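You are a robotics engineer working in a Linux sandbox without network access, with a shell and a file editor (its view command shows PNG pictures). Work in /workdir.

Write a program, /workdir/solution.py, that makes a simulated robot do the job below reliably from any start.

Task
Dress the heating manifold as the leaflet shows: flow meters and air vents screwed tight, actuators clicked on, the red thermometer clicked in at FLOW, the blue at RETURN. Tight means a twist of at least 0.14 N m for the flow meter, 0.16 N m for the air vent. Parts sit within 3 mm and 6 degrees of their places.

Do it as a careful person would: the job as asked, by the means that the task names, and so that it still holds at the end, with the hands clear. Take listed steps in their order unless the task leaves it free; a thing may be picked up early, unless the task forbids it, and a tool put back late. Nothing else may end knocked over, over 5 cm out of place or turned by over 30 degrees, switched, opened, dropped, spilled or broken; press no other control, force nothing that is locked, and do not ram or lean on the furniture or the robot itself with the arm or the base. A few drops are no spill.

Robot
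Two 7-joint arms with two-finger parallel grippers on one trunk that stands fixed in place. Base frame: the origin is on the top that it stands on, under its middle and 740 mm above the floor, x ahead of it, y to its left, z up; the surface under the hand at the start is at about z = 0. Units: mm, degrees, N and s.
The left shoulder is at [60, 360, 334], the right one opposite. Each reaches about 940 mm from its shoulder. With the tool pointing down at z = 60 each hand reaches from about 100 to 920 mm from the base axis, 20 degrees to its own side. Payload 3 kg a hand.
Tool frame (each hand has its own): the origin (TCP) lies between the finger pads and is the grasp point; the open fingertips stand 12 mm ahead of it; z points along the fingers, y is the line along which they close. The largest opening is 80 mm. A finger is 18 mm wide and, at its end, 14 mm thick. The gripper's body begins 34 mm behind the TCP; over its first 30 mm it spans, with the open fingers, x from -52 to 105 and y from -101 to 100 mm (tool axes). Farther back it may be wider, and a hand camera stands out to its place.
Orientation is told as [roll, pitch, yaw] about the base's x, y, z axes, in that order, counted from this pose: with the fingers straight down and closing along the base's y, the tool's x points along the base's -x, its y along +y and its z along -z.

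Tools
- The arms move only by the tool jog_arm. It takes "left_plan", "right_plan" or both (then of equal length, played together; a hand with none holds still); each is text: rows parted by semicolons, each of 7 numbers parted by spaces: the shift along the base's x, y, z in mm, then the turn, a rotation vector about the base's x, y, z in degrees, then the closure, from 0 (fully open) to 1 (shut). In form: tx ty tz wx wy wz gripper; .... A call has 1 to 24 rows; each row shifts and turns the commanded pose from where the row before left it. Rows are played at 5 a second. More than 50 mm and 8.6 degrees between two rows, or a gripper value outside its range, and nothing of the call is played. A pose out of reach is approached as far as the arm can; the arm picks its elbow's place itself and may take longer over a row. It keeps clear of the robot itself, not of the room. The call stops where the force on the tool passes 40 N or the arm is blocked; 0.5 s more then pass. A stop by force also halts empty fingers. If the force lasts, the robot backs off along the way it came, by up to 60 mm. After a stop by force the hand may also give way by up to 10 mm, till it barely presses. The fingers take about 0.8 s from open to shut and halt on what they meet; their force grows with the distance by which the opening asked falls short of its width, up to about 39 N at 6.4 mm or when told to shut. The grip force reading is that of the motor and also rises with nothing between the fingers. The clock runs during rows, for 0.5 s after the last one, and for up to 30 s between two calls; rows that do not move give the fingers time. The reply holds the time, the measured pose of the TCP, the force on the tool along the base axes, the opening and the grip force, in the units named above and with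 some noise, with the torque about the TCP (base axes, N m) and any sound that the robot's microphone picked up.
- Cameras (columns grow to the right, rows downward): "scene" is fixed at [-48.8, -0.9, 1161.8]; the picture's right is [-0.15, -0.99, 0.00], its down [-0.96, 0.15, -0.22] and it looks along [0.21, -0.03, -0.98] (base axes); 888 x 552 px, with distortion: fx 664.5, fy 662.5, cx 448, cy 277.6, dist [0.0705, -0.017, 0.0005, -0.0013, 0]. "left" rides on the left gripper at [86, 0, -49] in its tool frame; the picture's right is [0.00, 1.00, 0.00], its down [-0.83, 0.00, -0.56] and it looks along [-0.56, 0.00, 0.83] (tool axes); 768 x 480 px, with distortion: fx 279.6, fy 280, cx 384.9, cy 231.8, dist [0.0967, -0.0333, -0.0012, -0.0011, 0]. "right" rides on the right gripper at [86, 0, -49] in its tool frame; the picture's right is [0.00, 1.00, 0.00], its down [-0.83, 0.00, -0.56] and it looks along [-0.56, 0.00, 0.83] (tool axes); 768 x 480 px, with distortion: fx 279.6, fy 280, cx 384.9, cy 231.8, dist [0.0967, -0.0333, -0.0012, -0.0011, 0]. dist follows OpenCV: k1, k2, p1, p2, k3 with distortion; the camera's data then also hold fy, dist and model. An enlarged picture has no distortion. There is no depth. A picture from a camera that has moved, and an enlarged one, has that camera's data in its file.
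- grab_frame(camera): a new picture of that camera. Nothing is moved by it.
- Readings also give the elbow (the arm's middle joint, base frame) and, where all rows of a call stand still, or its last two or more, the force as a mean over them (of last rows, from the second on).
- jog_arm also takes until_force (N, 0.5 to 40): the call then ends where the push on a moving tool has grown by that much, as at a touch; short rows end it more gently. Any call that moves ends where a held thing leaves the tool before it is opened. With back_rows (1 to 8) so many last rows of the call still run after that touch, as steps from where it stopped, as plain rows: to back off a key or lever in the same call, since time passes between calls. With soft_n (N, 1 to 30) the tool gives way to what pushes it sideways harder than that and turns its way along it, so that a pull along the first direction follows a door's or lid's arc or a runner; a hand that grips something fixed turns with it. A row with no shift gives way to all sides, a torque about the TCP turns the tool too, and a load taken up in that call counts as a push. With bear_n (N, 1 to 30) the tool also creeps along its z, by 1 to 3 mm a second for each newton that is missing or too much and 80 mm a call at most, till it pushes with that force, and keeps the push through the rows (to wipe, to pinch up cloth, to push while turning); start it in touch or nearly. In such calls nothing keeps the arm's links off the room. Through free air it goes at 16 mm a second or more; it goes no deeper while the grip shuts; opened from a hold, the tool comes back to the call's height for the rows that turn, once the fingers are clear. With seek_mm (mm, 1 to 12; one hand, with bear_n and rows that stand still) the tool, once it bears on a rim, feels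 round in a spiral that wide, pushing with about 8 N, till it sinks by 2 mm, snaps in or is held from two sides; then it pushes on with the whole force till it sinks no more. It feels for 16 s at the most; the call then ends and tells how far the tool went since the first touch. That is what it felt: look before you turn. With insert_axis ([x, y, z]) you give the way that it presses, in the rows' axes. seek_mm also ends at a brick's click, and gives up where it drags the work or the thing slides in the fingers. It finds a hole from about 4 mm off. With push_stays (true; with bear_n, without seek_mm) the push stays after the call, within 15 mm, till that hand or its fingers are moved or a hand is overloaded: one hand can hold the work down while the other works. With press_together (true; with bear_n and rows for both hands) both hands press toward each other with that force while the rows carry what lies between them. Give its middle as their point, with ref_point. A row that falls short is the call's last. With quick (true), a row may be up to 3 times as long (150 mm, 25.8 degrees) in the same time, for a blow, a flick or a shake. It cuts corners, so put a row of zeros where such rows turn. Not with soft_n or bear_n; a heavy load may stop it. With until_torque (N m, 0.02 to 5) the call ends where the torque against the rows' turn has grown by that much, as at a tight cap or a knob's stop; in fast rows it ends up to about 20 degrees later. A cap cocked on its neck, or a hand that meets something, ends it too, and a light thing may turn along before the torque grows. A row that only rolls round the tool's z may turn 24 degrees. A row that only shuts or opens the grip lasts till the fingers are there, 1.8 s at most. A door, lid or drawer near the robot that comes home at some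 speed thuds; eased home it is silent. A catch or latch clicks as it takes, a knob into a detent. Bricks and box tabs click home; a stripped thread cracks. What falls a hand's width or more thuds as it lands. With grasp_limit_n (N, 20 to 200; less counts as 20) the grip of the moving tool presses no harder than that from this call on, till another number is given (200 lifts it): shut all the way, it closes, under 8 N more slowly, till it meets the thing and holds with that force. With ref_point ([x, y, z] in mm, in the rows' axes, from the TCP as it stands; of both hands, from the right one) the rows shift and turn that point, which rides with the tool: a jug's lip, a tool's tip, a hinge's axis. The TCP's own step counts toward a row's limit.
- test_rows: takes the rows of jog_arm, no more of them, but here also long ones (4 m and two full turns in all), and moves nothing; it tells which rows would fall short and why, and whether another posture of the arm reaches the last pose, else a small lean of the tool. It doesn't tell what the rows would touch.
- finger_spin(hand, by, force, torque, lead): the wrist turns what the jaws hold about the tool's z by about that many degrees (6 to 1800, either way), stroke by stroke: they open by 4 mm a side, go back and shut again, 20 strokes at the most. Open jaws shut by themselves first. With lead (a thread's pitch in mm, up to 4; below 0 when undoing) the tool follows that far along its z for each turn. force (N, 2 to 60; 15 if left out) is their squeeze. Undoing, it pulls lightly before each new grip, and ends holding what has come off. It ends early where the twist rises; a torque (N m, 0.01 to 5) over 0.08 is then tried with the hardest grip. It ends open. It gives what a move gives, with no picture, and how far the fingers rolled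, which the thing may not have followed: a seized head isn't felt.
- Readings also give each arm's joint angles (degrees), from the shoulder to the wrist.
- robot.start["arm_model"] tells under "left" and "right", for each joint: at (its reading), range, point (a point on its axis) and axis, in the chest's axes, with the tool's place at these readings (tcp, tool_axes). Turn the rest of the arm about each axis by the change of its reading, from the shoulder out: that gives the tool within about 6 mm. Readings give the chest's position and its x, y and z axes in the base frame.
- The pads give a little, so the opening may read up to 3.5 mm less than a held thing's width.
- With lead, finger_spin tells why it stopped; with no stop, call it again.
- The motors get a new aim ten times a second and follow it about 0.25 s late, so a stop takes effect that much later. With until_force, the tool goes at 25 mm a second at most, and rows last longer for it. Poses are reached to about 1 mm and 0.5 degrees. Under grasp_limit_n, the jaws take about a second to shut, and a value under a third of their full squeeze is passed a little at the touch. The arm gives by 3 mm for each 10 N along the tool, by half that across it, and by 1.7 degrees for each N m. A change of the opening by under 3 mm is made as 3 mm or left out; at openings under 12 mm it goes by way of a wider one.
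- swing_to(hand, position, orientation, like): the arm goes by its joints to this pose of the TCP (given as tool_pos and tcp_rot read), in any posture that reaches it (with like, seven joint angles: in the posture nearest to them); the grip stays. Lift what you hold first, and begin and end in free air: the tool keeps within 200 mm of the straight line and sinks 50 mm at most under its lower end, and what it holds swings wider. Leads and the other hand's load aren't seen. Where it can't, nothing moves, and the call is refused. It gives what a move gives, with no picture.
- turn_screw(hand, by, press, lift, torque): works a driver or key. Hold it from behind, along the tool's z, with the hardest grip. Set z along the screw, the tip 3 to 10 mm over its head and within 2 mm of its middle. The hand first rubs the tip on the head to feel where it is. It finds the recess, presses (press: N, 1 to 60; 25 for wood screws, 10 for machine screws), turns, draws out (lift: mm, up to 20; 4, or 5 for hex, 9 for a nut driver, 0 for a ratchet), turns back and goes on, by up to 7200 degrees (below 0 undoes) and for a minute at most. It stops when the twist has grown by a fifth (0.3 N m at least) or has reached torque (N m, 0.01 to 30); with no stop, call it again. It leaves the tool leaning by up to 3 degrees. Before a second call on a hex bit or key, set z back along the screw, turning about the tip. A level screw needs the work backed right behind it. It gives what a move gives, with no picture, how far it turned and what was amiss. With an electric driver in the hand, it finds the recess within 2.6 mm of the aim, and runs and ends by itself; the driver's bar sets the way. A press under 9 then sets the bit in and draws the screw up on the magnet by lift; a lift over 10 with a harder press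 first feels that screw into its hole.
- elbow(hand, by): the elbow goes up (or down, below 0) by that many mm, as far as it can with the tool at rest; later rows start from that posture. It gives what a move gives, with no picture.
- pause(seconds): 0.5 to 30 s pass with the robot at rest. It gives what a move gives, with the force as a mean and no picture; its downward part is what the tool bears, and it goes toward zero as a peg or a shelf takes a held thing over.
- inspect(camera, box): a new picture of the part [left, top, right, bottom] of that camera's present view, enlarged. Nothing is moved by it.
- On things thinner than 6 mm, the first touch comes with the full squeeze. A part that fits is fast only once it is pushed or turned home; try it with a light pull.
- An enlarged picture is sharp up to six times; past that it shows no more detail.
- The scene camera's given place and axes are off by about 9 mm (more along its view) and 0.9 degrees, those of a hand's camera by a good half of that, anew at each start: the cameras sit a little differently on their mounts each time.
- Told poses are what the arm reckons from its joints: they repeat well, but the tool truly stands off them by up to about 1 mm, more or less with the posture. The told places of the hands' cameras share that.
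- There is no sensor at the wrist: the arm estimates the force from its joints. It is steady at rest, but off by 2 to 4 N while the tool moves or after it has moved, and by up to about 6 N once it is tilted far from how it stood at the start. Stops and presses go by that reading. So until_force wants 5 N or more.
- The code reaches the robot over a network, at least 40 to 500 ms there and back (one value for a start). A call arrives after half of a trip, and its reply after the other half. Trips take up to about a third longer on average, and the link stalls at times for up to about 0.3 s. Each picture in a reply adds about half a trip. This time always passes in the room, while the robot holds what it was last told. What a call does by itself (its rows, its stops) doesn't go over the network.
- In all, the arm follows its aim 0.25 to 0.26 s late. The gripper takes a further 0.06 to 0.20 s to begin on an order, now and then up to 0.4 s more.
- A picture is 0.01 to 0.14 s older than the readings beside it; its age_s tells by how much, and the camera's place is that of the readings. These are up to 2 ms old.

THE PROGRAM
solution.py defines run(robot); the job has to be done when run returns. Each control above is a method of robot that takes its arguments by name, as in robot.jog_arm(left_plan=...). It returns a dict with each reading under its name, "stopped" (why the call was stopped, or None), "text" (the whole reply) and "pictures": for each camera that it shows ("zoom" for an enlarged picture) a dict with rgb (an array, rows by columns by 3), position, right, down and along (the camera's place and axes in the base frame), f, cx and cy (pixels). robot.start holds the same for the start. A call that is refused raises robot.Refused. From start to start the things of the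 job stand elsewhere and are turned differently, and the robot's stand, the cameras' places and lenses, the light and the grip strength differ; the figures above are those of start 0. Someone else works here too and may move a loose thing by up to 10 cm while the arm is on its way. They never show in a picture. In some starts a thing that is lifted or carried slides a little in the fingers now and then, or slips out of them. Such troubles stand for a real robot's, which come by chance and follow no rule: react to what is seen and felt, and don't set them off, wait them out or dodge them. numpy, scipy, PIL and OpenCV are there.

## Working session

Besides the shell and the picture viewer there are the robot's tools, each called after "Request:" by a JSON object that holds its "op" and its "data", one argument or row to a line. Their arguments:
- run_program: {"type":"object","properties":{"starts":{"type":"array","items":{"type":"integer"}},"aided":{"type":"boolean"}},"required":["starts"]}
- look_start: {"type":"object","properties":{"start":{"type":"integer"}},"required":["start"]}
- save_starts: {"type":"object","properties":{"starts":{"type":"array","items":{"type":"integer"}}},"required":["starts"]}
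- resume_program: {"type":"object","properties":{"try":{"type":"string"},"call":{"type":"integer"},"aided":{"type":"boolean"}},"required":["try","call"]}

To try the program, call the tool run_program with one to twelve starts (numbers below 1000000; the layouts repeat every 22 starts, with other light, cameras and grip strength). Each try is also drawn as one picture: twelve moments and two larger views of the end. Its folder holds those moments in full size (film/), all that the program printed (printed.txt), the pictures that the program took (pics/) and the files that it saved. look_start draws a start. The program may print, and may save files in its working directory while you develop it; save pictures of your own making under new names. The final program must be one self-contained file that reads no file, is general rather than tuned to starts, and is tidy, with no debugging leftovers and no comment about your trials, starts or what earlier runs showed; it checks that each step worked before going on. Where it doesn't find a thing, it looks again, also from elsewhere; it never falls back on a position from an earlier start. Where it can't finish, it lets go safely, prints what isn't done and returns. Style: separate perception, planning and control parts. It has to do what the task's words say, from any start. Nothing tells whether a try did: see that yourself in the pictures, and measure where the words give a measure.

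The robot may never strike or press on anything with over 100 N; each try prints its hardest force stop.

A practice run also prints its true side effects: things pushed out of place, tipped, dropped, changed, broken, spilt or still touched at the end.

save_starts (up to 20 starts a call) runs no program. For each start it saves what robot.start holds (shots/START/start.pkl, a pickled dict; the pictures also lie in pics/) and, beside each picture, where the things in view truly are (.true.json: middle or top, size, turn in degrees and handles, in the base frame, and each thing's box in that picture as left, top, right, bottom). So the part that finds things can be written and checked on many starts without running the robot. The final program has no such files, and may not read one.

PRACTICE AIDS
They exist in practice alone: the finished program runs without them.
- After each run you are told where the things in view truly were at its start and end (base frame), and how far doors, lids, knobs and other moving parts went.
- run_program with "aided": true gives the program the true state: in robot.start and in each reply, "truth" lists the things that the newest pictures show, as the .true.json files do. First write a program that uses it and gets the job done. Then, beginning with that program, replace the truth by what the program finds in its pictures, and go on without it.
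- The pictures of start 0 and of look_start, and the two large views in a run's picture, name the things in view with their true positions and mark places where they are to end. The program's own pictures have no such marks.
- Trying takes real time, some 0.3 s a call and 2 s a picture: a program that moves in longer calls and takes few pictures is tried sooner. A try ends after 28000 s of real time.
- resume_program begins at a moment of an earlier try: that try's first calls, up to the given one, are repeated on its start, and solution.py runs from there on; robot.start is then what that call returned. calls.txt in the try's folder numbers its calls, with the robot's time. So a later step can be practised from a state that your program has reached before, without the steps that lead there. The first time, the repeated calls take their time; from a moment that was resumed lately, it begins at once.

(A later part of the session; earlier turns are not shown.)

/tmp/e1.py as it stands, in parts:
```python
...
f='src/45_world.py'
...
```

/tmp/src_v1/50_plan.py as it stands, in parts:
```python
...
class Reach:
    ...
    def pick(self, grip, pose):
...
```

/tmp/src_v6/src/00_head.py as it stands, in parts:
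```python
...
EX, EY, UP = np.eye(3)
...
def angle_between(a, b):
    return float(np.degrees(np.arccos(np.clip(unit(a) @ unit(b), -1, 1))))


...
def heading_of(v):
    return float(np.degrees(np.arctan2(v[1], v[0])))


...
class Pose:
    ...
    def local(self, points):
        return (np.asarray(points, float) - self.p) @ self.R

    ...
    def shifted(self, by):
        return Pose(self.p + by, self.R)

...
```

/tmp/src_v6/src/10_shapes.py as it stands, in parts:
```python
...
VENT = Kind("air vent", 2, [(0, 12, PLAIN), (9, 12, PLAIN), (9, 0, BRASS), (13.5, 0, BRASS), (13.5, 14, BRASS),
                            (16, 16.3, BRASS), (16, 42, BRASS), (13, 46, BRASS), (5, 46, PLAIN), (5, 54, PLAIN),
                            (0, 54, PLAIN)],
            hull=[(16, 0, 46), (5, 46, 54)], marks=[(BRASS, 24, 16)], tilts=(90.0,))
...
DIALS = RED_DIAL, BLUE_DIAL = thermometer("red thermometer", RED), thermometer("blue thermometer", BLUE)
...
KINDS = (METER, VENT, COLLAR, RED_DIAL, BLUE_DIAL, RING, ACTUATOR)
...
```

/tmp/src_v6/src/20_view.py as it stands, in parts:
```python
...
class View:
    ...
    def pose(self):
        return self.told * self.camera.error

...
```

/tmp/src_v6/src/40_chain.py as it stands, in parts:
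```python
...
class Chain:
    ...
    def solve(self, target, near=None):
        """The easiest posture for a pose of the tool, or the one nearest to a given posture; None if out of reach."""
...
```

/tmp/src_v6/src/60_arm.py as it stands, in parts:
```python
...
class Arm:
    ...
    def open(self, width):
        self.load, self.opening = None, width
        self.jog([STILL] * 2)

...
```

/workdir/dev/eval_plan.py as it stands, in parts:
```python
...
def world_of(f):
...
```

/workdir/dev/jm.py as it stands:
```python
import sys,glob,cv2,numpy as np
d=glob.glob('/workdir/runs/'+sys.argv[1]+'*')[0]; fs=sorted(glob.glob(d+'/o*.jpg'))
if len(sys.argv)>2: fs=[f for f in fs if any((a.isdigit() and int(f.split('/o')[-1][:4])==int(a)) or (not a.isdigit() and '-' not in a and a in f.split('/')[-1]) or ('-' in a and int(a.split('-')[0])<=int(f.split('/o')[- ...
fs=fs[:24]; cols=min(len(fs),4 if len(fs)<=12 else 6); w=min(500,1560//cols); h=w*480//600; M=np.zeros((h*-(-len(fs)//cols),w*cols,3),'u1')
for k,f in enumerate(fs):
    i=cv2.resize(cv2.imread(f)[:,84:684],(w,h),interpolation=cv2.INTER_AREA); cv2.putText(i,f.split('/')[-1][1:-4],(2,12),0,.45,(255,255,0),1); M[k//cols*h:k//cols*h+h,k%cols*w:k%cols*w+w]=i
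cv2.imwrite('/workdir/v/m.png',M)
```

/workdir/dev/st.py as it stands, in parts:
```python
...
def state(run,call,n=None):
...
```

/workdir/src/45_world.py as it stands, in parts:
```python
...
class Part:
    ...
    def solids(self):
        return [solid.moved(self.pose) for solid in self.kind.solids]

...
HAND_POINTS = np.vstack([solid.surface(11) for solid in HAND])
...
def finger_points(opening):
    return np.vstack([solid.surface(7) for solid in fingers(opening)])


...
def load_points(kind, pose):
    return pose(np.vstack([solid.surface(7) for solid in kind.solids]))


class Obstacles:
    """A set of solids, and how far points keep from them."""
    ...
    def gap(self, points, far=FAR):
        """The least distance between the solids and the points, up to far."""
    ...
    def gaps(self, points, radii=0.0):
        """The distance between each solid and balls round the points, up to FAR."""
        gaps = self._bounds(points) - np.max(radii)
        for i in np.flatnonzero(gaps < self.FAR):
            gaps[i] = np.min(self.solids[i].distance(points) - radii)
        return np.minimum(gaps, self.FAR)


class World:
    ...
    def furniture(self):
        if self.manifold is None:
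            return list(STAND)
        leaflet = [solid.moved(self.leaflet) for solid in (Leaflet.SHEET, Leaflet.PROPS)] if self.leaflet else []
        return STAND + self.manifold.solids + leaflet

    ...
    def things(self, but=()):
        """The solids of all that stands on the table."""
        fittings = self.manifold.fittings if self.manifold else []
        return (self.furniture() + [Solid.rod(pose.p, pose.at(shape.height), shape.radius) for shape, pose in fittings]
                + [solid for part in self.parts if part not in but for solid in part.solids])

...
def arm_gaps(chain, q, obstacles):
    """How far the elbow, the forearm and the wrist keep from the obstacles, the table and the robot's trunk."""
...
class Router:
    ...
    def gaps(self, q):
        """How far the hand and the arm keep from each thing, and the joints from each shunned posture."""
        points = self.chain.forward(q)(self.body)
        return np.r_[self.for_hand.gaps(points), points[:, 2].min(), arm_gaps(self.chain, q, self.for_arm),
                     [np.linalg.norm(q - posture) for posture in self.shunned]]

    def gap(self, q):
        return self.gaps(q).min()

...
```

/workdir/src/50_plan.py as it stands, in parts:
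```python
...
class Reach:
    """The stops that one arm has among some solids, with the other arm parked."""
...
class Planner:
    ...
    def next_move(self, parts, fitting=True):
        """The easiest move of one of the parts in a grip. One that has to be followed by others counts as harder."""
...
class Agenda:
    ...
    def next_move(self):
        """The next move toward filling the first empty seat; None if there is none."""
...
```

```bash
cd /workdir && dev/L 063_start71 955 990 | cut -c1-240; echo ----; dev/L 063_start88 695 716 | cut -c1-240; echo ---; dev/L 063_start90 412 428 | cut -c1-300; echo ---;  dev/L 063_start71 470 490 | cut -c1-240
```

```text
[955] * jog_arm r {'bear_n': 16, 'soft_n': 4} t=2057 [285.5 -65.4 105.1] F [ 0.7  0.7 11. ] w 40.3 q7 -19.3 T 0.04 
[956] * jog_arm r {'bear_n': 24, 'soft_n': 4} t=2059 [284.9 -65.1 104.2] F [ 0.5  0.1 22.5] w 40.3 q7 -18.8 T 0.1 heard: snap
[957]   jog_arm r  t=2060 [284.9 -65.2 104.1] F [0.9 0.9 1.2] w 55.1 q7 -18.8 T 0.11 
[958]   jog_arm r  t=2062 [283.6 -66.7 155.1] F [2.4 0.1 1.1] w 55.1 q7 -20.6 T -0.05 
[959]   locate_fitted actuator d=[-0.   0.7 -1.3] ang=0.2 s=0.74
[959] MOVE actuator ^ left h35 t70 s0 r0 [ 328.5 -358.3   20.5] tilt 90 -> [480.  250.   26.5] cost 1.8 0.4 cpu 170
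[960]   swing_to r  t=2064 [485.1 -81.5 456.4] F [-0.2 -0.5  2.9] w 55.1 q7 -49.4 T 0.06 
[961]   swing_to r  t=2067 [ 386.6 -331.   914.8] F [-1.2 -2.4  3.3] w 55.1 q7 -90.2 T 0.24 
[962]   jog_arm l  t=2068 [386.  388.7 915.5] F [ 1.2  0.9 -1.7] w 48.8 q7 -89.2 T 0.15 
[963]   swing_to l  t=2071 [636.2  95.8 685.9] F [ 2.1  1.  -0.8] w 48.8 q7 -29.7 T -0.05 
[964]   swing_to l  t=2073 [ 590.  -178.7  427.5] F [ 1.8  0.7 -1. ] w 48.8 q7 12.7 T 0.11 
[965]   swing_to l  t=2076 [ 363.4 -345.4  129.3] F [ 1.2  2.6 -0.4] w 48.8 q7 53.7 T 0.01 
[966]   swing_to l  t=2077 [ 321.6 -353.7   86.1] F [ 1.   0.5 -0.2] w 48.8 q7 59.0 T 0.03 
[967]   jog_arm l  t=2078 [ 321.8 -353.6   86.1] F [ 1.   0.5 -0.3] w 48.8 q7 58.9 T 0.04 
[968]   locate_resting actuator d=[0.9 1.4 0. ] ang=0.1 s=0.81
[969]   jog_arm l  t=2080 [ 322.4 -351.7   78.3] F [ 0.4  0.3 -0.8] w 48.8 q7 59.2 T 0.06 
[970] * jog_arm l {'until_force': 14} t=2082 [ 323.  -351.7   30.2] F [-0.6 -0.1  1.6] w 48.8 q7 60.7 T 0.03 stopped in row 2 (left hand): the force on the tool passed its limit at 40 N (the
[970] TROUBLE the fingers met something on their way to the actuator
[971]   jog_arm l  t=2084 [ 322.6 -352.4   85.2] F [-0.1  0.8 -0.2] w 48.8 q7 58.8 T 0.16 
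[972]   swing_to l  t=2086 [ 324.  -353.1  200.2] F [ 0.9  1.2 -1.1] w 48.8 q7 54.1 T -0.11 
[973]   swing_to l  t=2089 [ 350.6 -294.8  165.5] F [1.2 0.  0.6] w 48.8 q7 -41.2 T -0.02 
[974]   swing_to l  t=2090 [ 351.9 -289.8  162.6] F [2.3 1.4 0.7] w 48.8 q7 -49.8 T 0.0 
[975]   jog_arm l  t=2091 [ 351.8 -289.9  162.7] F [2.4 1.3 0.8] w 48.8 q7 -49.7 T -0.02 
[977]   swing_to l  t=2094 [ 343.  -337.9  170.1] F [ 0.7 -1.1  3.2] w 48.8 q7 33.9 T -0.14 
[978]   swing_to l  t=2096 [ 329.7 -351.1  176.5] F [2.2 0.1 2.8] w 48.8 q7 63.5 T -0.17 
[979]   jog_arm l  t=2096 [ 329.8 -351.   176.4] F [2.2 0.2 2.9] w 48.8 q7 63.3 T -0.16 
[980] RECOUNT gone [] new [] missing [] cpu 170
[980] MOVE actuator ^ left h35 t70 s0 r-15 [ 329.4 -356.9   20.5] tilt 90 -> [480.  250.   26.5] cost 1.9 0.3 cpu 171
[981]   jog_arm l  t=2098 [ 329.8 -351.   176.4] F [2.2 0.2 2.9] w 45.9 q7 63.3 T -0.16 
[982]   swing_to l  t=2100 [ 347.6 -334.1  125.4] F [-0.3  0.4  1.5] w 45.9 q7 63.7 T -0.08 
[983]   swing_to l  t=2101 [ 340.7 -340.4   98.6] F [0.7 0.9 0.6] w 45.9 q7 63.6 T 0.24 
[984]   swing_to l  t=2103 [ 320.5 -352.4   89.3] F [ 1.6  1.1 -0.4] w 45.9 q7 63.8 T 0.07 
[985]   jog_arm l  t=2104 [ 320.4 -352.5   89.6] F [ 1.7  1.1 -0.4] w 45.9 q7 63.8 T 0.06 
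[986]   locate_resting actuator d=[0.5 0.1 0. ] ang=0.1 s=0.82
[987]   jog_arm l  t=2105 [ 320.6 -352.7   81.8] F [ 1.1  0.4 -1. ] w 45.9 q7 64.0 T 0.15 
[988] * jog_arm l {'until_force': 14} t=2108 [ 320.7 -352.7   24.8] F [ 0.3  0.7 -1.5] w 45.9 q7 65.8 T 0.04 
[989] * jog_arm l {'grasp_limit_n': 200} t=2110 [ 320.8 -352.7   25. ] F [ 0.3  0.6 -1.4] w 40.0 q7 65.8 T 0.04 
[990] * jog_arm l {'until_force': 22} t=2114 [ 320.6 -352.6   89.5] F [ 0.7  2.5 -2.1] w 39.6 q7 63.5 T 0.0 
----
[695]   jog_arm l  t=1585 [ 293.6 -321.3   71.3] F [ 0.4 -1.1  1.6] w 46.8 q7 113.3 T 0.01 
[696] * jog_arm l {'until_force': 14} t=1588 [ 293.9 -321.    14.2] F [-0.5 -0.6  1.4] w 46.8 q7 111.3 T 0.05 
[697] * jog_arm l {'grasp_limit_n': 200} t=1590 [ 293.9 -321.    14.1] F [-0.4 -0.6  1.5] w 31.5 q7 111.3 T 0.05 
[698] * jog_arm l {'until_force': 22} t=1593 [ 294.  -320.9   79.1] F [-0.3  0.2 -0.4] w 31.5 q7 111.2 T -0.04 
[699]   swing_to l  t=1594 [ 295.9 -321.   199.5] F [-0.5 -0.7  1.8] w 31.5 q7 111.0 T -0.05 
[700]   swing_to l  t=1597 [ 306.3 -225.   176.9] F [ 0.5 -0.7  2.3] w 31.5 q7 31.3 T -0.01 
[701]   swing_to l  t=1600 [ 294.4 -107.1  150.4] F [-0.7 -0.5  1.7] w 31.5 q7 -49.6 T -0.06 
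[702]   swing_to l  t=1601 [285.9 -64.6 141. ] F [ 0.9 -0.3  1.3] w 31.5 q7 -77.0 T -0.03 
[703]   jog_arm l  t=1602 [285.9 -64.7 141. ] F [ 0.6 -0.1  1. ] w 31.5 q7 -77.4 T -0.03 
[704]   locate_held d=[ 1.1 -0.6 -0.8] ang=[ 0. -0.  0.] s=0.83
[705]   locate_guide d=[-0.6 -0.5  0. ]
[706] * jog_arm l {'until_force': 16} t=1605 [284.6 -65.4  98.4] F [ 0.4 -0.6  2.4] w 31.5 q7 -76.4 T 0.13 
[707]   jog_arm l  t=1606 [284.6 -65.5  98.5] F [ 0.3 -0.7  2.5] w 31.5 q7 -76.4 T 0.13 
[708] * jog_arm l {'bear_n': 8} t=1610 [284.3 -65.9  80.2] F [-0.5  1.3  4.1] w 31.5 q7 -76.0 T 0.04 
[709] * jog_arm l  t=1610 [284.  -65.5  78.4] F [-0.6  0.2  0.8] w 47.5 q7 -75.9 T -0.07 stopped in row 1 (left hand): the force on the tool passed its limit at 40 N (the readings are from a
[710]   jog_arm l  t=1612 [284.3 -65.3 141.6] F [-0.7 -0.2  0.6] w 47.5 q7 -77.0 T -0.1 
[711]   locate_fitted adapter ring d=[ 0.3 -0.2 -0.6] ang=0.2 s=0.72
[711] MOVE adapter ring ^ left h9.5 t25 s0 r0 [ 254.2 -422.6    5.5] tilt 0 -> [480.  300.    5.5] cost 0.6 0.1 cpu 140
[712]   jog_arm l  t=1615 [284.2 -65.4 141.4] F [-0.6 -0.2  0.7] w 47.5 q7 -77.0 T -0.1 
[713]   swing_to l  t=1616 [284.9 -65.6 199.9] F [-0.7 -1.2  0.5] w 47.5 q7 -78.0 T -0.18 
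[714]   swing_to l  t=1618 [ 293.6 -229.2  187.2] F [0.1 0.1 1.2] w 47.5 q7 -18.8 T 0.05 
[715]   swing_to l  t=1620 [ 282.4 -340.3  148.6] F [ 0.4 -0.3  1.3] w 47.5 q7 32.5 T 0.13 
[716]   swing_to l  t=1622 [ 261.2 -412.4   92.4] F [ 0.3 -0.8  1.9] w 47.5 q7 82.4 T 0.05 
---
[412] * jog_arm l {'until_force': 22} t=941 [432.3 199.3 109.2] F [-1.7  0.1 -1.3] w 14.8 q7 23.7 T -0.04 
[413]   swing_to l  t=943 [462.4  -8.1 151.9] F [-2.2  0.9 -0.9] w 14.8 q7 -16.7 T -0.04 
[414]   swing_to l  t=944 [ 374.8 -216.2  199.8] F [-0.9  0.5 -1.8] w 14.8 q7 -57.7 T -0.06 
[415]   swing_to l  t=945 [ 375.1 -216.2  168.6] F [-1.1  0.9 -1. ] w 14.8 q7 -57.5 T 0.12 
[416]   jog_arm l  t=946 [ 375.  -216.2  168.9] F [-1.1  0.9 -1. ] w 14.8 q7 -57.5 T 0.12 
[417]   locate_held d=[ 4.1  0.3 13. ] ang=[0.  7.2 0. ] s=0.47
[418]   locate_guide d=[-0.  -0.4 -0. ]
[419] * jog_arm l {'until_force': 16} t=949 [ 375.3 -216.5  142.5] F [-2.3  0.5  5.1] w 14.8 q7 -63.5 T 0.16 
[420]   jog_arm l  t=950 [ 375.3 -216.5  142.5] F [-2.1  0.3  4.9] w 14.8 q7 -63.5 T 0.15 
[421]   jog_arm l  t=951 [ 375.6 -217.1  142.5] F [-1.1 -0.7  6.8] w 14.8 q7 -64.1 T 0.19 
[421] TROUBLE the left arm does not get to its place
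[422] * jog_arm l {'until_force': 22} t=953 [ 374.1 -215.5  166.6] F [-0.6  1.5 -0.3] w 14.8 q7 -63.7 T -0.17 
[423]   swing_to l  t=954 [ 374.3 -215.7  199.6] F [-1.1  0.2 -1. ] w 14.5 q7 -63.3 T -0.12 
[424]   swing_to l  t=956 [457.    4.4 214. ] F [-1.9 -0.1 -1.9] w 14.5 q7 -18.8 T 0.1 
[425]   swing_to l  t=958 [430.3 199.7 200. ] F [-1.9 -0.6 -1.3] w 14.5 q7 23.0 T -0.03 
[426]   swing_to l  t=959 [430.2 199.5 108.5] F [-1.2  0.6 -0.5] w 14.5 q7 23.9 T 0.08 
[427]   jog_arm l  t=960 [429.9 199.3 108.7] F [-1.5  0.5 -0.7] w 14.5 q7 23.9 T -0.02 
[428] * jog_arm l {'until_force': 10} t=963 [430.6 199.8  66.2] F [-1.7  0.7 -0.9] w 14.5 q7 24.3 T 0.1 stopped in row 3 (left hand): the force on the tool changed by as much as was asked
---
[470]   swing_to r  t=1159 [624.3 -55.7 642.3] F [ 0.  -1.4  2.1] w 46.2 q7 -110.5 T -0.08 
[471]   swing_to r  t=1160 [602.7 132.4 389.6] F [0.5 0.2 1.6] w 46.2 q7 -121.8 T 0.03 
[472]   swing_to r  t=1162 [460.6 241.  113.9] F [1.5 0.5 1.9] w 46.2 q7 -134.0 T 0.13 
[473]   swing_to r  t=1164 [440.  247.1  84.3] F [1.7 1.  1.7] w 46.2 q7 -134.4 T 0.1 
[474]   jog_arm r  t=1165 [440.  247.1  84.3] F [1.8 1.  1.7] w 46.2 q7 -134.4 T 0.09 
[475]   locate_resting air vent d=[-2.6  1.8  0. ] ang=2.0 s=0.40
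[475] TROUBLE the air vent is not where it was expected
[476]   swing_to r  t=1170 [447.  248.3 176.7] F [1.3 1.8 1.4] w 46.2 q7 37.3 T 0.05 
[477]   jog_arm r  t=1171 [447.1 248.3 176.6] F [1.4 1.8 1.3] w 46.2 q7 37.3 T 0.05 
[479]   swing_to r  t=1174 [438.2 253.9 176.2] F [0.3 0.8 2.3] w 46.2 q7 -36.8 T -0.1 
[480]   jog_arm r  t=1175 [438.2 253.8 176.1] F [0.3 0.8 2.3] w 46.2 q7 -36.7 T -0.11 
[481] RECOUNT gone [] new [('air vent', [430.0, 245.0, 16.0], 90)] missing [] cpu 124
[481] MOVE air vent ^ left h34 t70 s0 r0 [430.2 245.2  16. ] tilt 90 -> [430. 250.  27.] cost 0.3 0.3 cpu 125
[482]   swing_to r  t=1179 [583.6 130.6 450.3] F [0.2 0.1 2. ] w 46.2 q7 -52.1 T 0.09 
[483]   swing_to r  t=1181 [605.  -57.7 673.3] F [ 0.3 -0.4  1.1] w 46.2 q7 -66.6 T -0.05 
[484]   swing_to r  t=1184 [ 386.  -331.1  915. ] F [-1.4 -2.4  3.9] w 46.2 q7 -89.5 T 0.18 
[485]   jog_arm l  t=1186 [386.1 387.7 915.6] F [ 1.6 -0.3 -1. ] w 46.6 q7 -88.9 T 0.32 
[486]   swing_to l  t=1188 [607.1 297.2 469.1] F [ 1.   1.7 -1. ] w 46.6 q7 -126.3 T 0.06 
[487]   swing_to l  t=1190 [438.1 248.7  84. ] F [2.  0.3 2.7] w 46.6 q7 -161.1 T -0.24 
[488]   jog_arm l  t=1192 [438.1 248.7  84. ] F [1.9 0.2 2.7] w 46.6 q7 -161.0 T -0.25 
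[489]   locate_resting air vent d=[0.9 1.4 0. ] ang=0.2 s=0.86
[490]   jog_arm l  t=1193 [438.6 249.6  76.4] F [2.  1.  2.9] w 46.6 q7 -162.4 T -0.1 
```

```bash
cd /workdir && export OMP_NUM_THREADS=1 OPENBLAS_NUM_THREADS=1 && cat > /tmp/r3.py <<'E'
exec(open('/workdir/dev/st.py').read())
w,A=state('063_start71',959)
mv=A.next_move(); print(mv.side,mv.grip,mv.pick.tool.p,mv.pick.tool.axis,mv.pick.tool.R[:,0],mv.pick.opening,mv.pick.cost)
ch=w.chains['left']; r=Reach(w,'left',w.things([mv.part]))
for up in (0,5,9,15):
    T=mv.pick.tool.shifted(np.array([.9,1.4,up])); q=ch.solve(T,mv.pick.joints)
    g=r.for_hand.gaps(T(HAND_POINTS)); f=r.for_hand.gaps(T(finger_points(49))); a=arm_gaps(ch,q,r.for_arm)
    S=r.for_hand.solids
    print(up,'hand',g.min().round(1),S[g.argmin()].pose.p,S[g.argmin()].half,'finger',f.min().round(1),S[f.argmin()].pose.p,'arm',a.min().round(1),a.argmin(),r.for_arm.solids[a.argmin()].pose.p if a.argmin()<len(r.for_arm.solids) else '',q)
for p in w.parts:
    if not p.seated: print(p.kind.name,p.middle,heading_of(p.pose.axis))
E
python3 /tmp/r3.py; python3 dev/jm.py 063_start71 968 986; ls runs/063_start71/pics | tail -32 | head -12
```

```text
left Grip(width=41, height=35, tilt=np.float64(70.0), ahead=np.float64(0.2137588461932438), release=0, skew=np.float64(0.0), roll=np.float64(0.0), risk=0.0) [ 321.32 -353.58   20.7 ] [ 0.29 -0.19 -0.94] [-0.79  0.52 -0.34] 49.0 1.7858210552061715
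0 hand 2.0 [375.1  -84.38  38.25] [ 16.   169.5   28.25] finger 17.3 [ 237.43 -364.64   20.5 ] arm 19.4 48 [ 285.31 -231.01   89.5 ] [ 68.    57.13   2.88  81.88 -31.    28.03  61.88]
5 hand 2.0 [375.1  -84.38  38.25] [ 16.   169.5   28.25] finger 19.4 [ 237.43 -364.64   20.5 ] arm 22.0 48 [ 285.31 -231.01   89.5 ] [ 67.9   56.49   3.04  82.26 -30.96  28.3   61.75]
9 hand 2.0 [375.1  -84.38  38.25] [ 16.   169.5   28.25] finger 21.4 [ 237.43 -364.64   20.5 ] arm 24.4 48 [ 285.31 -231.01   89.5 ] [ 67.84  55.98   3.13  82.55 -30.87  28.52  61.62]
15 hand 2.0 [375.1  -84.38  38.25] [ 16.   169.5   28.25] finger 24.8 [ 237.43 -364.64   20.5 ] arm 28.3 48 [ 285.31 -231.01   89.5 ] [ 67.68  55.23   3.37  82.96 -30.87  28.88  61.5 ]
actuator [ 328.5  -358.28   20.5 ] 146.76603831503476
actuator [ 236.66 -363.35   20.5 ] 120.79562655288328
888_zoom.json
888_zoom.png
894_zoom.json
894_zoom.png
902_zoom.json
902_zoom.png
915_zoom.json
915_zoom.png
921_zoom.json
921_zoom.png
929_zoom.json
929_zoom.png
```

View /workdir/v/m.png

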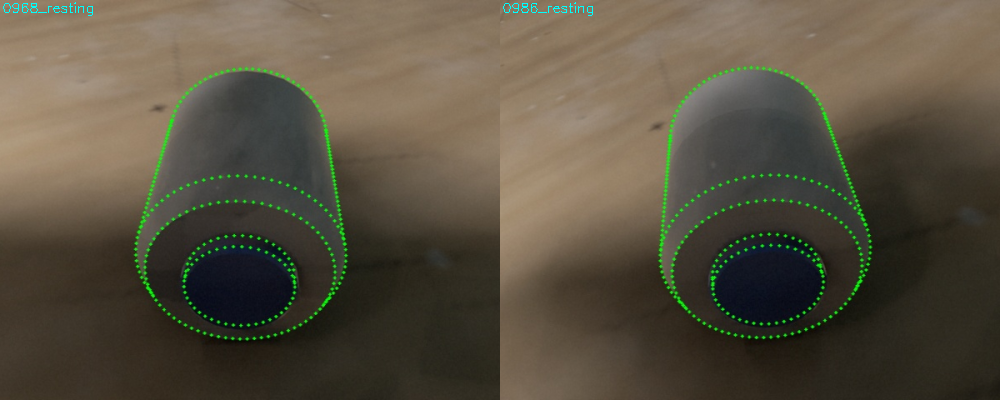

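```bash
cd /workdir && export OMP_NUM_THREADS=1 OPENBLAS_NUM_THREADS=1 && cat dev/slips.py | head -30; python3 dev/slips.py 2>&1 | tail -70; time timeout 500 python3 dev/cover.py avm 150 v
```

```text
import glob,re,numpy as np
num=lambda s:np.array([float(x) for x in re.findall(r'-?\d+\.?\d*',s)])
for f in sorted(glob.glob('runs/*/log.txt')):
    L=open(f).read().split('\n')
    if not L or not L[0].startswith(('[1]','[0]')): continue
    for i,l in enumerate(L):
        m=re.search(r'TROUBLE the (.*) slipped',l)
        if not m: continue
        kind=m[1]; p=num(re.search(r't=\d+ \[([^\]]*)\]',L[i-1])[1]); mv=[x for x in L[:i] if 'MOVE' in x]
        end=None
        for x in L[i:]:
            if 'RECOUNT' in x:
                new=x.split(' new ')[1].split('missing')[0]
                k=re.search(r"\('"+kind+r"', \[([^\]]*)\], (\d+)",new)
                if k: end=(num(k[1]),k[2]); break
        print(f[5:16],l.split()[0],kind[:12].ljust(12),L[i-1].split()[2][:5],p,'->',end, None if end is None else round(np.linalg.norm((end[0]-p)[:2])), re.search(r'(left|right) \S+( t\S+)?',mv[-1])[0] if mv else '')
039_start50 [321] flow meter   jog_a [385.3 -65.1 171.2] -> (array([446., 205.,  11.]), '97') 277 right h44 t0
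039_start50 [413] flow meter   swing [378.1 -63.4 155.1] -> (array([254., 105.,  11.]), '97') 209 right h44 t0
039_start50 [934] flow meter   jog_a [ 386.3 -156.2  138.7] -> (array([393., 206.,  11.]), '97') 362 right h44 t0
039_start50 [1100] flow meter   swing [450.9 136.5 121.4] -> (array([393., 206.,  11.]), '97') 90 left h44 t0
039_start50 [2396] adapter ring jog_a [ 216.9 -197.6   80.5] -> (array([ 210., -209.,    6.]), '0') 13 left h9.5 t-15
041_start44 [312] flow meter   swing [303.  268.6  80.9] -> (array([168., 233.,  11.]), '97') 140 right h42 t72
041_start44 [739] adapter ring jog_a [483.6 300.5  39.7] -> (array([479., 301.,   6.]), '0') 5 left h9.5 t25
041_start54 [62] flow meter   swing [249.1 191.4 120.8] -> (array([187., 193.,  11.]), '97') 62 right h11 t110
044_start56 [351] air vent     swing [491.1 342.3  77.6] -> (array([439., 368.,  16.]), '90') 58 left h34 t70
044_start56 [810] actuator     jog_a [ 479.2 -499.2   75.4] -> (array([ 478., -508.,   26.]), '0') 9 right h38 t0
044_start58 [339] flow meter   swing [267.3 197.1 161.1] -> (array([254., 191.,  11.]), '97') 15 right h42 t72
044_start58 [839] actuator     swing [ 399.3 -376.4  177.4] -> (array([ 156., -422.,   20.]), '90') 248 right h38 t0
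044_start59 [223] flow meter   swing [403.3 354.5  78.6] -> (array([300., 312.,  11.]), '97') 112 left h42 t72
044_start59 [241] flow meter   jog_a [302.2 329.5  59.8] -> (array([312., 324.,  11.]), '97') 11 left h42 t72
044_start59 [268] flow meter   swing [423.3 566.5  62.1] -> (array([365., 639.,  11.]), '97') 93 left h42 t72
044_start59 [299] flow meter   jog_a [441.4 561.7  49.1] -> (array([428., 549.,  11.]), '97') 18 left h42 t72
044_start59 [337] flow meter   swing [509.3 426.5 197. ] -> (array([468., 469.,  11.]), '97') 59 left h44 t0
044_start59 [772] locking coll jog_a [480.  350.   55.9] -> (array([480., 349.,   8.]), '0') 1 left h20 t0
044_start59 [1021] actuator     jog_a [ 574.  -337.    85.4] -> None None right h35 t70
044_start60 [125] flow meter   jog_a [446.5 544.9  46.1] -> (array([430., 544.,  11.]), '97') 17 left h42 t72
044_start60 [214] flow meter   jog_a [475.2 236.7  40.6] -> (array([459., 240.,  11.]), '97') 17 left h46 t-90
044_start60 [668] adapter ring jog_a [ 180.  -200.3   78.4] -> (array([ 183., -201.,    6.]), '0') 3 left h14 t0
051_start63 [155] flow meter   swing [451.1 323.5  66.8] -> (array([455., 330.,  11.]), '97') 8 right h42 t72
051_start63 [358] air vent     jog_a [ 424.6 -339.6   83.9] -> (array([ 433., -280.,   16.]), '90') 60 left h34 t70
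051_start64 [598] locking coll swing [488.9  52.9 127.8] -> (array([498.,  58.,   8.]), '0') 10 left h20 t0
051_start64 [615] locking coll jog_a [498.7  59.   84.7] -> (array([498.,  60.,   8.]), '0') 1 left h20 t0
051_start65 [256] flow meter   jog_a [448.1 129.6  50.5] -> (array([428., 101.,  11.]), '97') 35 right h46 t-90
051_start65 [968] actuator     r [ 446.7 -493.4   85.5] -> (array([ 593., -588.,   20.]), '90') 174 right h35 t63
052_start68 [247] flow meter   jog_a [430.2 251.7  81.6] -> (array([430., 251.,  28.]), '0') 1 left h44 t0
052_start68 [577] locking coll swing [435.3 210.2  81.8] -> (array([437., 212.,   8.]), '0') 2 left h16.3 t55
052_start68 [673] adapter ring swing [ 495.1 -488.7   94.8] -> (array([ 487., -515.,    6.]), '0') 28 right h14 t0
052_start79 [78] blue thermom jog_a [457.1  35.1  56.2] -> (array([454.,  39.,  13.]), '47') 5 right pinch27.0
052_start79 [293] flow meter   jog_a [480.1 299.7  81.4] -> (array([479., 299.,  28.]), '0') 1 left h44 t0
052_start79 [360] flow meter   jog_a [277.9 151.2  72.7] -> (array([262., 128.,  11.]), '97') 28 right h46 t-90
052_start79 [523] air vent     swing [478.4 303.7  94.3] -> (array([526., 279.,  16.]), '90') 54 left h34 t70
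055_start10 [596] locking coll jog_a [325.9 248.7  85. ] -> (array([324., 248.,   8.]), '0') 2 right h20 t0
055_start10 [784] adapter ring jog_a [ 186.6 -229.2   50.4] -> (array([ 184., -230.,    6.]), '0') 3 left h14 t0
055_start11 [308] flow meter   jog_a [329.  548.9  84. ] -> (array([329., 549.,  28.]), '0') 0 left h44 t0
055_start93 [686] red thermome jog_a [454.7 -95.1  49.8] -> (array([ 456., -102.,   12.]), '48') 7 left pinch27.0
055_start93 [723] red thermome jog_a [ 456.8 -157.3   55.5] -> (array([ 457., -161.,   11.]), '48') 4 left pinch27.0
055_start93 [742] red thermome jog_a [ 457.9 -182.6   53.4] -> (array([ 458., -188.,   12.]), '48') 5 left pinch27.0
055_start93 [761] red thermome jog_a [ 459.7 -209.7   49.5] -> (array([ 461., -228.,   11.]), '47') 18 left pinch27.0
058_start11 [374] air vent     swing [ 389.6 -280.   154.5] -> (array([ 444., -233.,   16.]), '90') 72 left h37 t0
058_start11 [415] air vent     swing [ 439.6 -239.6  125.8] -> (array([ 444., -235.,   27.]), '0') 6 left h37 t0
060_start75 [158] flow meter   swing [425.  225.2 147.7] -> (array([454., 251.,  28.]), '0') 39 right h42 t72
060_start75 [228] flow meter   swing [391.1 145.8 200.2] -> (array([544., 126.,  11.]), '97') 154 right h42 t72
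060_start75 [797] actuator     swing [ 406.1 -340.   202. ] -> (array([ 494., -318.,   26.]), '180') 91 right h36 t15
060_start76 [107] flow meter   jog_a [423.7 292.7  86.9] -> (array([423., 293.,  28.]), '0') 1 left h44 t0
060_start76 [356] flow meter   swing [475.  275.7 154.4] -> (array([477., 269.,  28.]), '0') 7 left h44 t0
060_start76 [423] air vent     swing [378.5 -79.2 160.7] -> (array([ 488., -107.,   16.]), '90') 113 right h37 t0
060_start76 [888] actuator     jog_a [ 261.6 -209.6   96.1] -> (array([ 347., -178.,   26.]), '180') 91 left h38 t0
060_start78 [81] flow meter   swing [357.1 115.3 200.9] -> (array([355., 119.,  28.]), '0') 4 left h44 t0
060_start78 [282] flow meter   swing [295.6 250.7  77.5] -> (array([289., 242.,  11.]), '97') 11 right h42 t72
060_start78 [301] flow meter   swing [332.8 243.3  79.8] -> (array([322., 247.,  11.]), '97') 11 left h42 t72
060_start78 [322] flow meter   swing [287.6 246.2  95. ] -> (array([264., 237.,  11.]), '97') 25 right h42 t72
060_start78 [848] actuator     swing [ 512.3 -524.4   79.7] -> (array([ 482., -469.,   20.]), '90') 63 right h35 t70
062_start81 [309] flow meter   jog_a [380.1 300.4  40.1] -> (array([389., 299.,  11.]), '97') 9 right pinch4.0
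062_start81 [951] actuator     swing [ 483.7 -353.6  101.6] -> (array([ 497., -329.,   20.]), '90') 28 right h35 t70
062_start82 [350] air vent     swing [ 445.7 -127.3  131.6] -> (array([ 464., -128.,   27.]), '0') 18 right h37 t0
062_start82 [758] adapter ring swing [ 393.3 -522.9  197.4] -> (array([ 383., -539.,    6.]), '0') 19 right h14 t0
062_start83 [340] flow meter   jog_a [441.  212.5  61.8] -> (array([447., 214.,  11.]), '97') 6 right h42 t72
063_start71 [59] red thermome jog_a [455.7 -95.6  57.3] -> (array([ 455., -100.,   13.]), '49') 4 right pinch27.0
063_start86 [238] flow meter   jog_a [263.1 158.   65.1] -> (array([273., 159.,  11.]), '97') 10 right h11 t-90
063_start86 [427] air vent     jog_a [ 464.1 -162.3   61.5] -> (array([ 465., -165.,   27.]), '0') 3 left h37 t0
063_start86 [446] air vent     jog_a [ 464.4 -165.7   87.6] -> (array([ 468., -171.,   27.]), '0') 6 left h37 t0
063_start86 [1130] actuator     jog_a [489.5 256.3  66.8] -> (array([436., 270.,  20.]), '90') 55 right h35 t70
063_start87 [263] flow meter   jog_a [279.8 149.3 109.1] -> (array([284., 147.,  28.]), '0') 5 right h44 t0
063_start90 [191] flow meter   swing [519.1  53.7 186.3] -> (array([501.,  59.,  28.]), '0') 19 left h44 t0
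063_start90 [356] flow meter   jog_a [480.3 199.9 108.6] -> (array([468., 155.,  11.]), '97') 47 left h44 t0
063_start90 [1106] actuator     swing [ 491.7 -505.5  258.9] -> (array([ 219., -523.,   20.]), '90') 273 right h35 t70
actuator no grip: 1 of 150 {'open': '0/91', 'board': '0/29', 'sheet': '0/16', 'base': '1/4', 'back wall': '0/3', 'stand': '0/2', 'next': '0/2', 'rack': '0/2', 'east wall': '0/1'} max time 10.2
    8 8 base [151. 391.  20.] 115 local [-134.  356.]
air vent no grip: 5 of 150 {'open': '0/90', 'board': '0/28', 'sheet': '2/15', 'rack': '0/5', 'base': '1/4', 'back wall': '1/3', 'stand': '0/2', 'next': '0/2', 'between': '1/1'} max time 4.5
    84 18 back wall [720. 387.  16.] -90 local [434. 352.]
    8 8 base [146. 389.  16.] 115 local [-140.  354.]
    57 13 between [ 331. -201.   26.] 56 local [  45. -137.]
    10 10 sheet [ 617. -160.   16.] -62 local [ 332. -295.]
    73 7 sheet [ 577. -334.   16.] 18 local [ 291. -269.]
flow meter no grip: 6 of 150 {'open': '0/94', 'board': '0/28', 'sheet': '1/15', 'rack': '0/5', 'base': '1/2', 'next': '0/1', 'east wall': '0/1', 'between': '1/1', 'props': '1/1', 'back wall': '1/1', 'stand': '1/1'} max time 1.5
    106 18 back wall [ 725. -478.   11.] 83 local [ 439. -513.]
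    34 12 base [108. 270.  11.] 87 local [-176.  336.]
    57 13 between [ 332. -208.   21.] 56 local [  46. -144.]
    73 7 props [ 627. -292.   11.] 12 local [ 342. -228.]
    99 11 sheet [565. 206.  11.] -164 local [280.  72.]
    116 6 stand [-38.  49.  11.] 54 local [-323.  113.]
real	0m53.136s
user	1m41.635s
sys	0m0.501s
```

```bash
cd /workdir && export OMP_NUM_THREADS=1 OPENBLAS_NUM_THREADS=1 && cat > /tmp/dist.py <<'E'
exec(open('/workdir/dev/eval_plan.py').read().split("if __name__")[0])
img=np.full((800,1400,3),255,'u1'); col={'flow meter':(0,150,200),'air vent':(0,100,100),'locking collar':(0,0,255),'adapter ring':(120,120,120),'actuator':(255,100,0),'red thermometer':(255,0,255),'blue thermometer':(255,0,100)}
G={k.name:[] for k in KINDS}; F={k.name:[] for k in KINDS}
for n in range(22):
    w=world_of(f'dev/worlds/{n}.pkl'); m=w.manifold
    print(n,m.pose.p.round(),round(heading_of(m.pose.R[:,0]),1),'leaflet',m.pose.local(w.leaflet.p).round(),[ (p.kind.name[:5],m.pose.local(p.middle).round()[:2].tolist(),round(angle_between(p.pose.axis,UP))) for p in w.parts if p.kind in DIALS+(VENT,)])
    for p in w.parts:
        x,y,_=m.pose.local(p.middle); c=(int(700-y),int(500-x)); t=angle_between(p.pose.axis,UP)
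        cv2.circle(img,c,5,col[p.kind.name],-1 if t<10 else 1)
        pts=load_points(p.kind,p.pose.shifted(.6*UP))
        G[p.kind.name].append(Obstacles([s for q in w.parts if q is not p for s in q.solids]).gap(pts)); F[p.kind.name].append(Obstacles(w.furniture()).gap(pts))
for s in m.solids[:8]:
    c=m.pose.local(s.pose.p); cv2.rectangle(img,(int(700-c[1]-s.half[1]),int(500-c[0]-s.half[0])),(int(700-c[1]+s.half[1]),int(500-c[0]+s.half[0])),(0,0,0))
cv2.imwrite('v/m.png',img)
for k in G: print(k,'parts',np.sort(G[k])[:10].round(),'furn',np.sort(F[k])[:10].round())
E
python3 /tmp/dist.py
```

```text
0 [285. -15.   0.] 0.1 leaflet [241. -48.   0.] [('air v', [203.0, -174.0], 0), ('air v', [179.0, -248.0], 90), ('red t', [180.0, -28.0], 0), ('blue ', [180.0, 48.0], 0)]
1 [235. -65.   0.] 0.0 leaflet [245. -45.   0.] [('air v', [181.0, -220.0], 0), ('air v', [169.0, -130.0], 0), ('red t', [180.0, -28.0], 0), ('blue ', [193.0, 104.0], 0)]
2 [285. -65.   0.] -0.0 leaflet [235. -80.   0.] [('air v', [186.0, -232.0], 0), ('air v', [198.0, -95.0], 90), ('red t', [180.0, -28.0], 0), ('blue ', [180.0, 48.0], 0)]
3 [285. 135.   0.] 0.1 leaflet [245. -60.   0.] [('air v', [189.0, -135.0], 90), ('air v', [174.0, -261.0], 90), ('red t', [180.0, -28.0], 0), ('blue ', [180.0, 93.0], 0)]
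4 [284. -65.   0.] 0.0 leaflet [ 244. -154.    0.] [('air v', [180.0, -195.0], 0), ('air v', [192.0, -143.0], 0), ('red t', [180.0, -28.0], 0), ('blue ', [180.0, 48.0], 0)]
5 [285. -14.   0.] 0.1 leaflet [242. -89.   0.] [('air v', [202.0, -116.0], 0), ('air v', [182.0, -192.0], 90), ('red t', [171.0, -58.0], 47), ('blue ', [180.0, 49.0], 0)]
6 [285. -65.   0.] 0.0 leaflet [244. -64.   0.] [('red t', [180.0, -28.0], 0), ('blue ', [180.0, 48.0], 0), ('air v', [195.0, -204.0], 0), ('air v', [185.0, -82.0], 90)]
7 [286. -65.   0.] -0.0 leaflet [236. -79.   0.] [('red t', [180.0, -28.0], 0), ('blue ', [180.0, 49.0], 0), ('air v', [168.0, -255.0], 90), ('air v', [165.0, -118.0], 90)]
8 [286.  35.   0.] -0.0 leaflet [249. -88.   0.] [('air v', [184.0, -205.0], 0), ('air v', [182.0, -118.0], 90), ('red t', [181.0, -28.0], 0), ('blue ', [159.0, 84.0], 0)]
9 [285. -65.   0.] 0.0 leaflet [236. -75.   0.] [('air v', [164.0, -224.0], 0), ('air v', [186.0, -117.0], 90), ('red t', [180.0, -28.0], 0), ('blue ', [184.0, 119.0], 0)]
10 [285. 135.   0.] -0.0 leaflet [237. -75.   0.] [('air v', [180.0, -200.0], 0), ('air v', [189.0, -109.0], 90), ('red t', [180.0, -28.0], 0), ('blue ', [181.0, 48.0], 0)]
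11 [285. 134.   0.] -0.0 leaflet [237. -80.   0.] [('red t', [181.0, -28.0], 0), ('blue ', [180.0, 48.0], 0), ('air v', [185.0, -178.0], 90), ('air v', [175.0, -255.0], 90)]
12 [285. -65.   0.] 0.1 leaflet [249. -35.   0.] [('red t', [180.0, -28.0], 0), ('blue ', [181.0, 48.0], 0), ('air v', [168.0, -133.0], 90), ('air v', [182.0, -214.0], 90)]
13 [286. -64.   0.] 0.0 leaflet [235. -89.   0.] [('air v', [180.0, -99.0], 0), ('air v', [160.0, -205.0], 90), ('red t', [181.0, -28.0], 0), ('blue ', [177.0, 78.0], 47)]
14 [284. -64.   0.] 0.1 leaflet [ 242. -114.    0.] [('red t', [179.0, -28.0], 0), ('blue ', [180.0, 48.0], 0), ('air v', [187.0, -230.0], 0), ('air v', [206.0, -98.0], 0)]
15 [285.  34.   0.] 0.0 leaflet [227. -43.   0.] [('red t', [181.0, -28.0], 0), ('air v', [166.0, -218.0], 0), ('air v', [160.0, -95.0], 90), ('blue ', [178.0, 89.0], 0)]
16 [285.  35.   0.] -0.1 leaflet [238. -93.   0.] [('air v', [172.0, -201.0], 0), ('air v', [192.0, -136.0], 0), ('red t', [180.0, -28.0], 0), ('blue ', [181.0, 48.0], 0)]
17 [285. -66.   0.] -0.0 leaflet [238. -79.   0.] [('red t', [180.0, -28.0], 0), ('blue ', [181.0, 48.0], 0), ('air v', [189.0, -156.0], 0), ('air v', [190.0, -248.0], 90)]
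18 [285.  35.   0.] 0.0 leaflet [239. -72.   0.] [('red t', [181.0, -27.0], 0), ('air v', [168.0, -141.0], 90), ('air v', [188.0, -226.0], 90), ('blue ', [155.0, 86.0], 0)]
19 [285.  34.   0.] 0.1 leaflet [245. -88.   0.] [('red t', [180.0, -28.0], 0), ('blue ', [181.0, 48.0], 0), ('air v', [178.0, -121.0], 90), ('air v', [161.0, -228.0], 90)]
20 [285. -66.   0.] 0.0 leaflet [234. -51.   0.] [('red t', [180.0, -28.0], 0), ('blue ', [178.0, 79.0], 46), ('air v', [178.0, -95.0], 0), ('air v', [155.0, -183.0], 90)]
21 [285. -64.   0.] -0.0 leaflet [246. -63.   0.] [('red t', [180.0, -28.0], 0), ('blue ', [180.0, 48.0], 0), ('air v', [195.0, -163.0], 0), ('air v', [201.0, -87.0], 0)]
flow meter parts [21. 21. 21. 22. 22. 26. 26. 26. 26. 26.] furn [-1.  1.  4.  4.  4. 12. 20. 21. 22. 24.]
air vent parts [19. 21. 21. 23. 24. 24. 24. 24. 26. 26.] furn [-1.  1.  5.  8.  9. 10. 15. 16. 16. 17.]
locking collar parts [21. 21. 22. 22. 23. 27. 28. 28. 29. 31.] furn [ 6. 14. 24. 29. 30. 31. 31. 33. 34. 34.]
red thermometer parts [19. 23. 24. 24. 27. 31. 35. 35. 36. 36.] furn [-15. -14. -14. -14. -14. -14. -14. -14. -14. -14.]
blue thermometer parts [32. 35. 35. 36. 36. 36. 36. 36. 36. 36.] furn [-14. -14. -14. -14. -14. -14. -14. -14. -14. -14.]
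adapter ring parts [22. 23. 23. 26. 27. 29. 29. 30. 30. 31.] furn [ 2.  3.  6.  7.  9.  9. 15. 18. 20. 20.]
actuator parts [15. 15. 23. 25. 25. 26. 26. 26. 28. 29.] furn [10. 20. 20. 21. 21. 23. 25. 31. 33. 35.]
```

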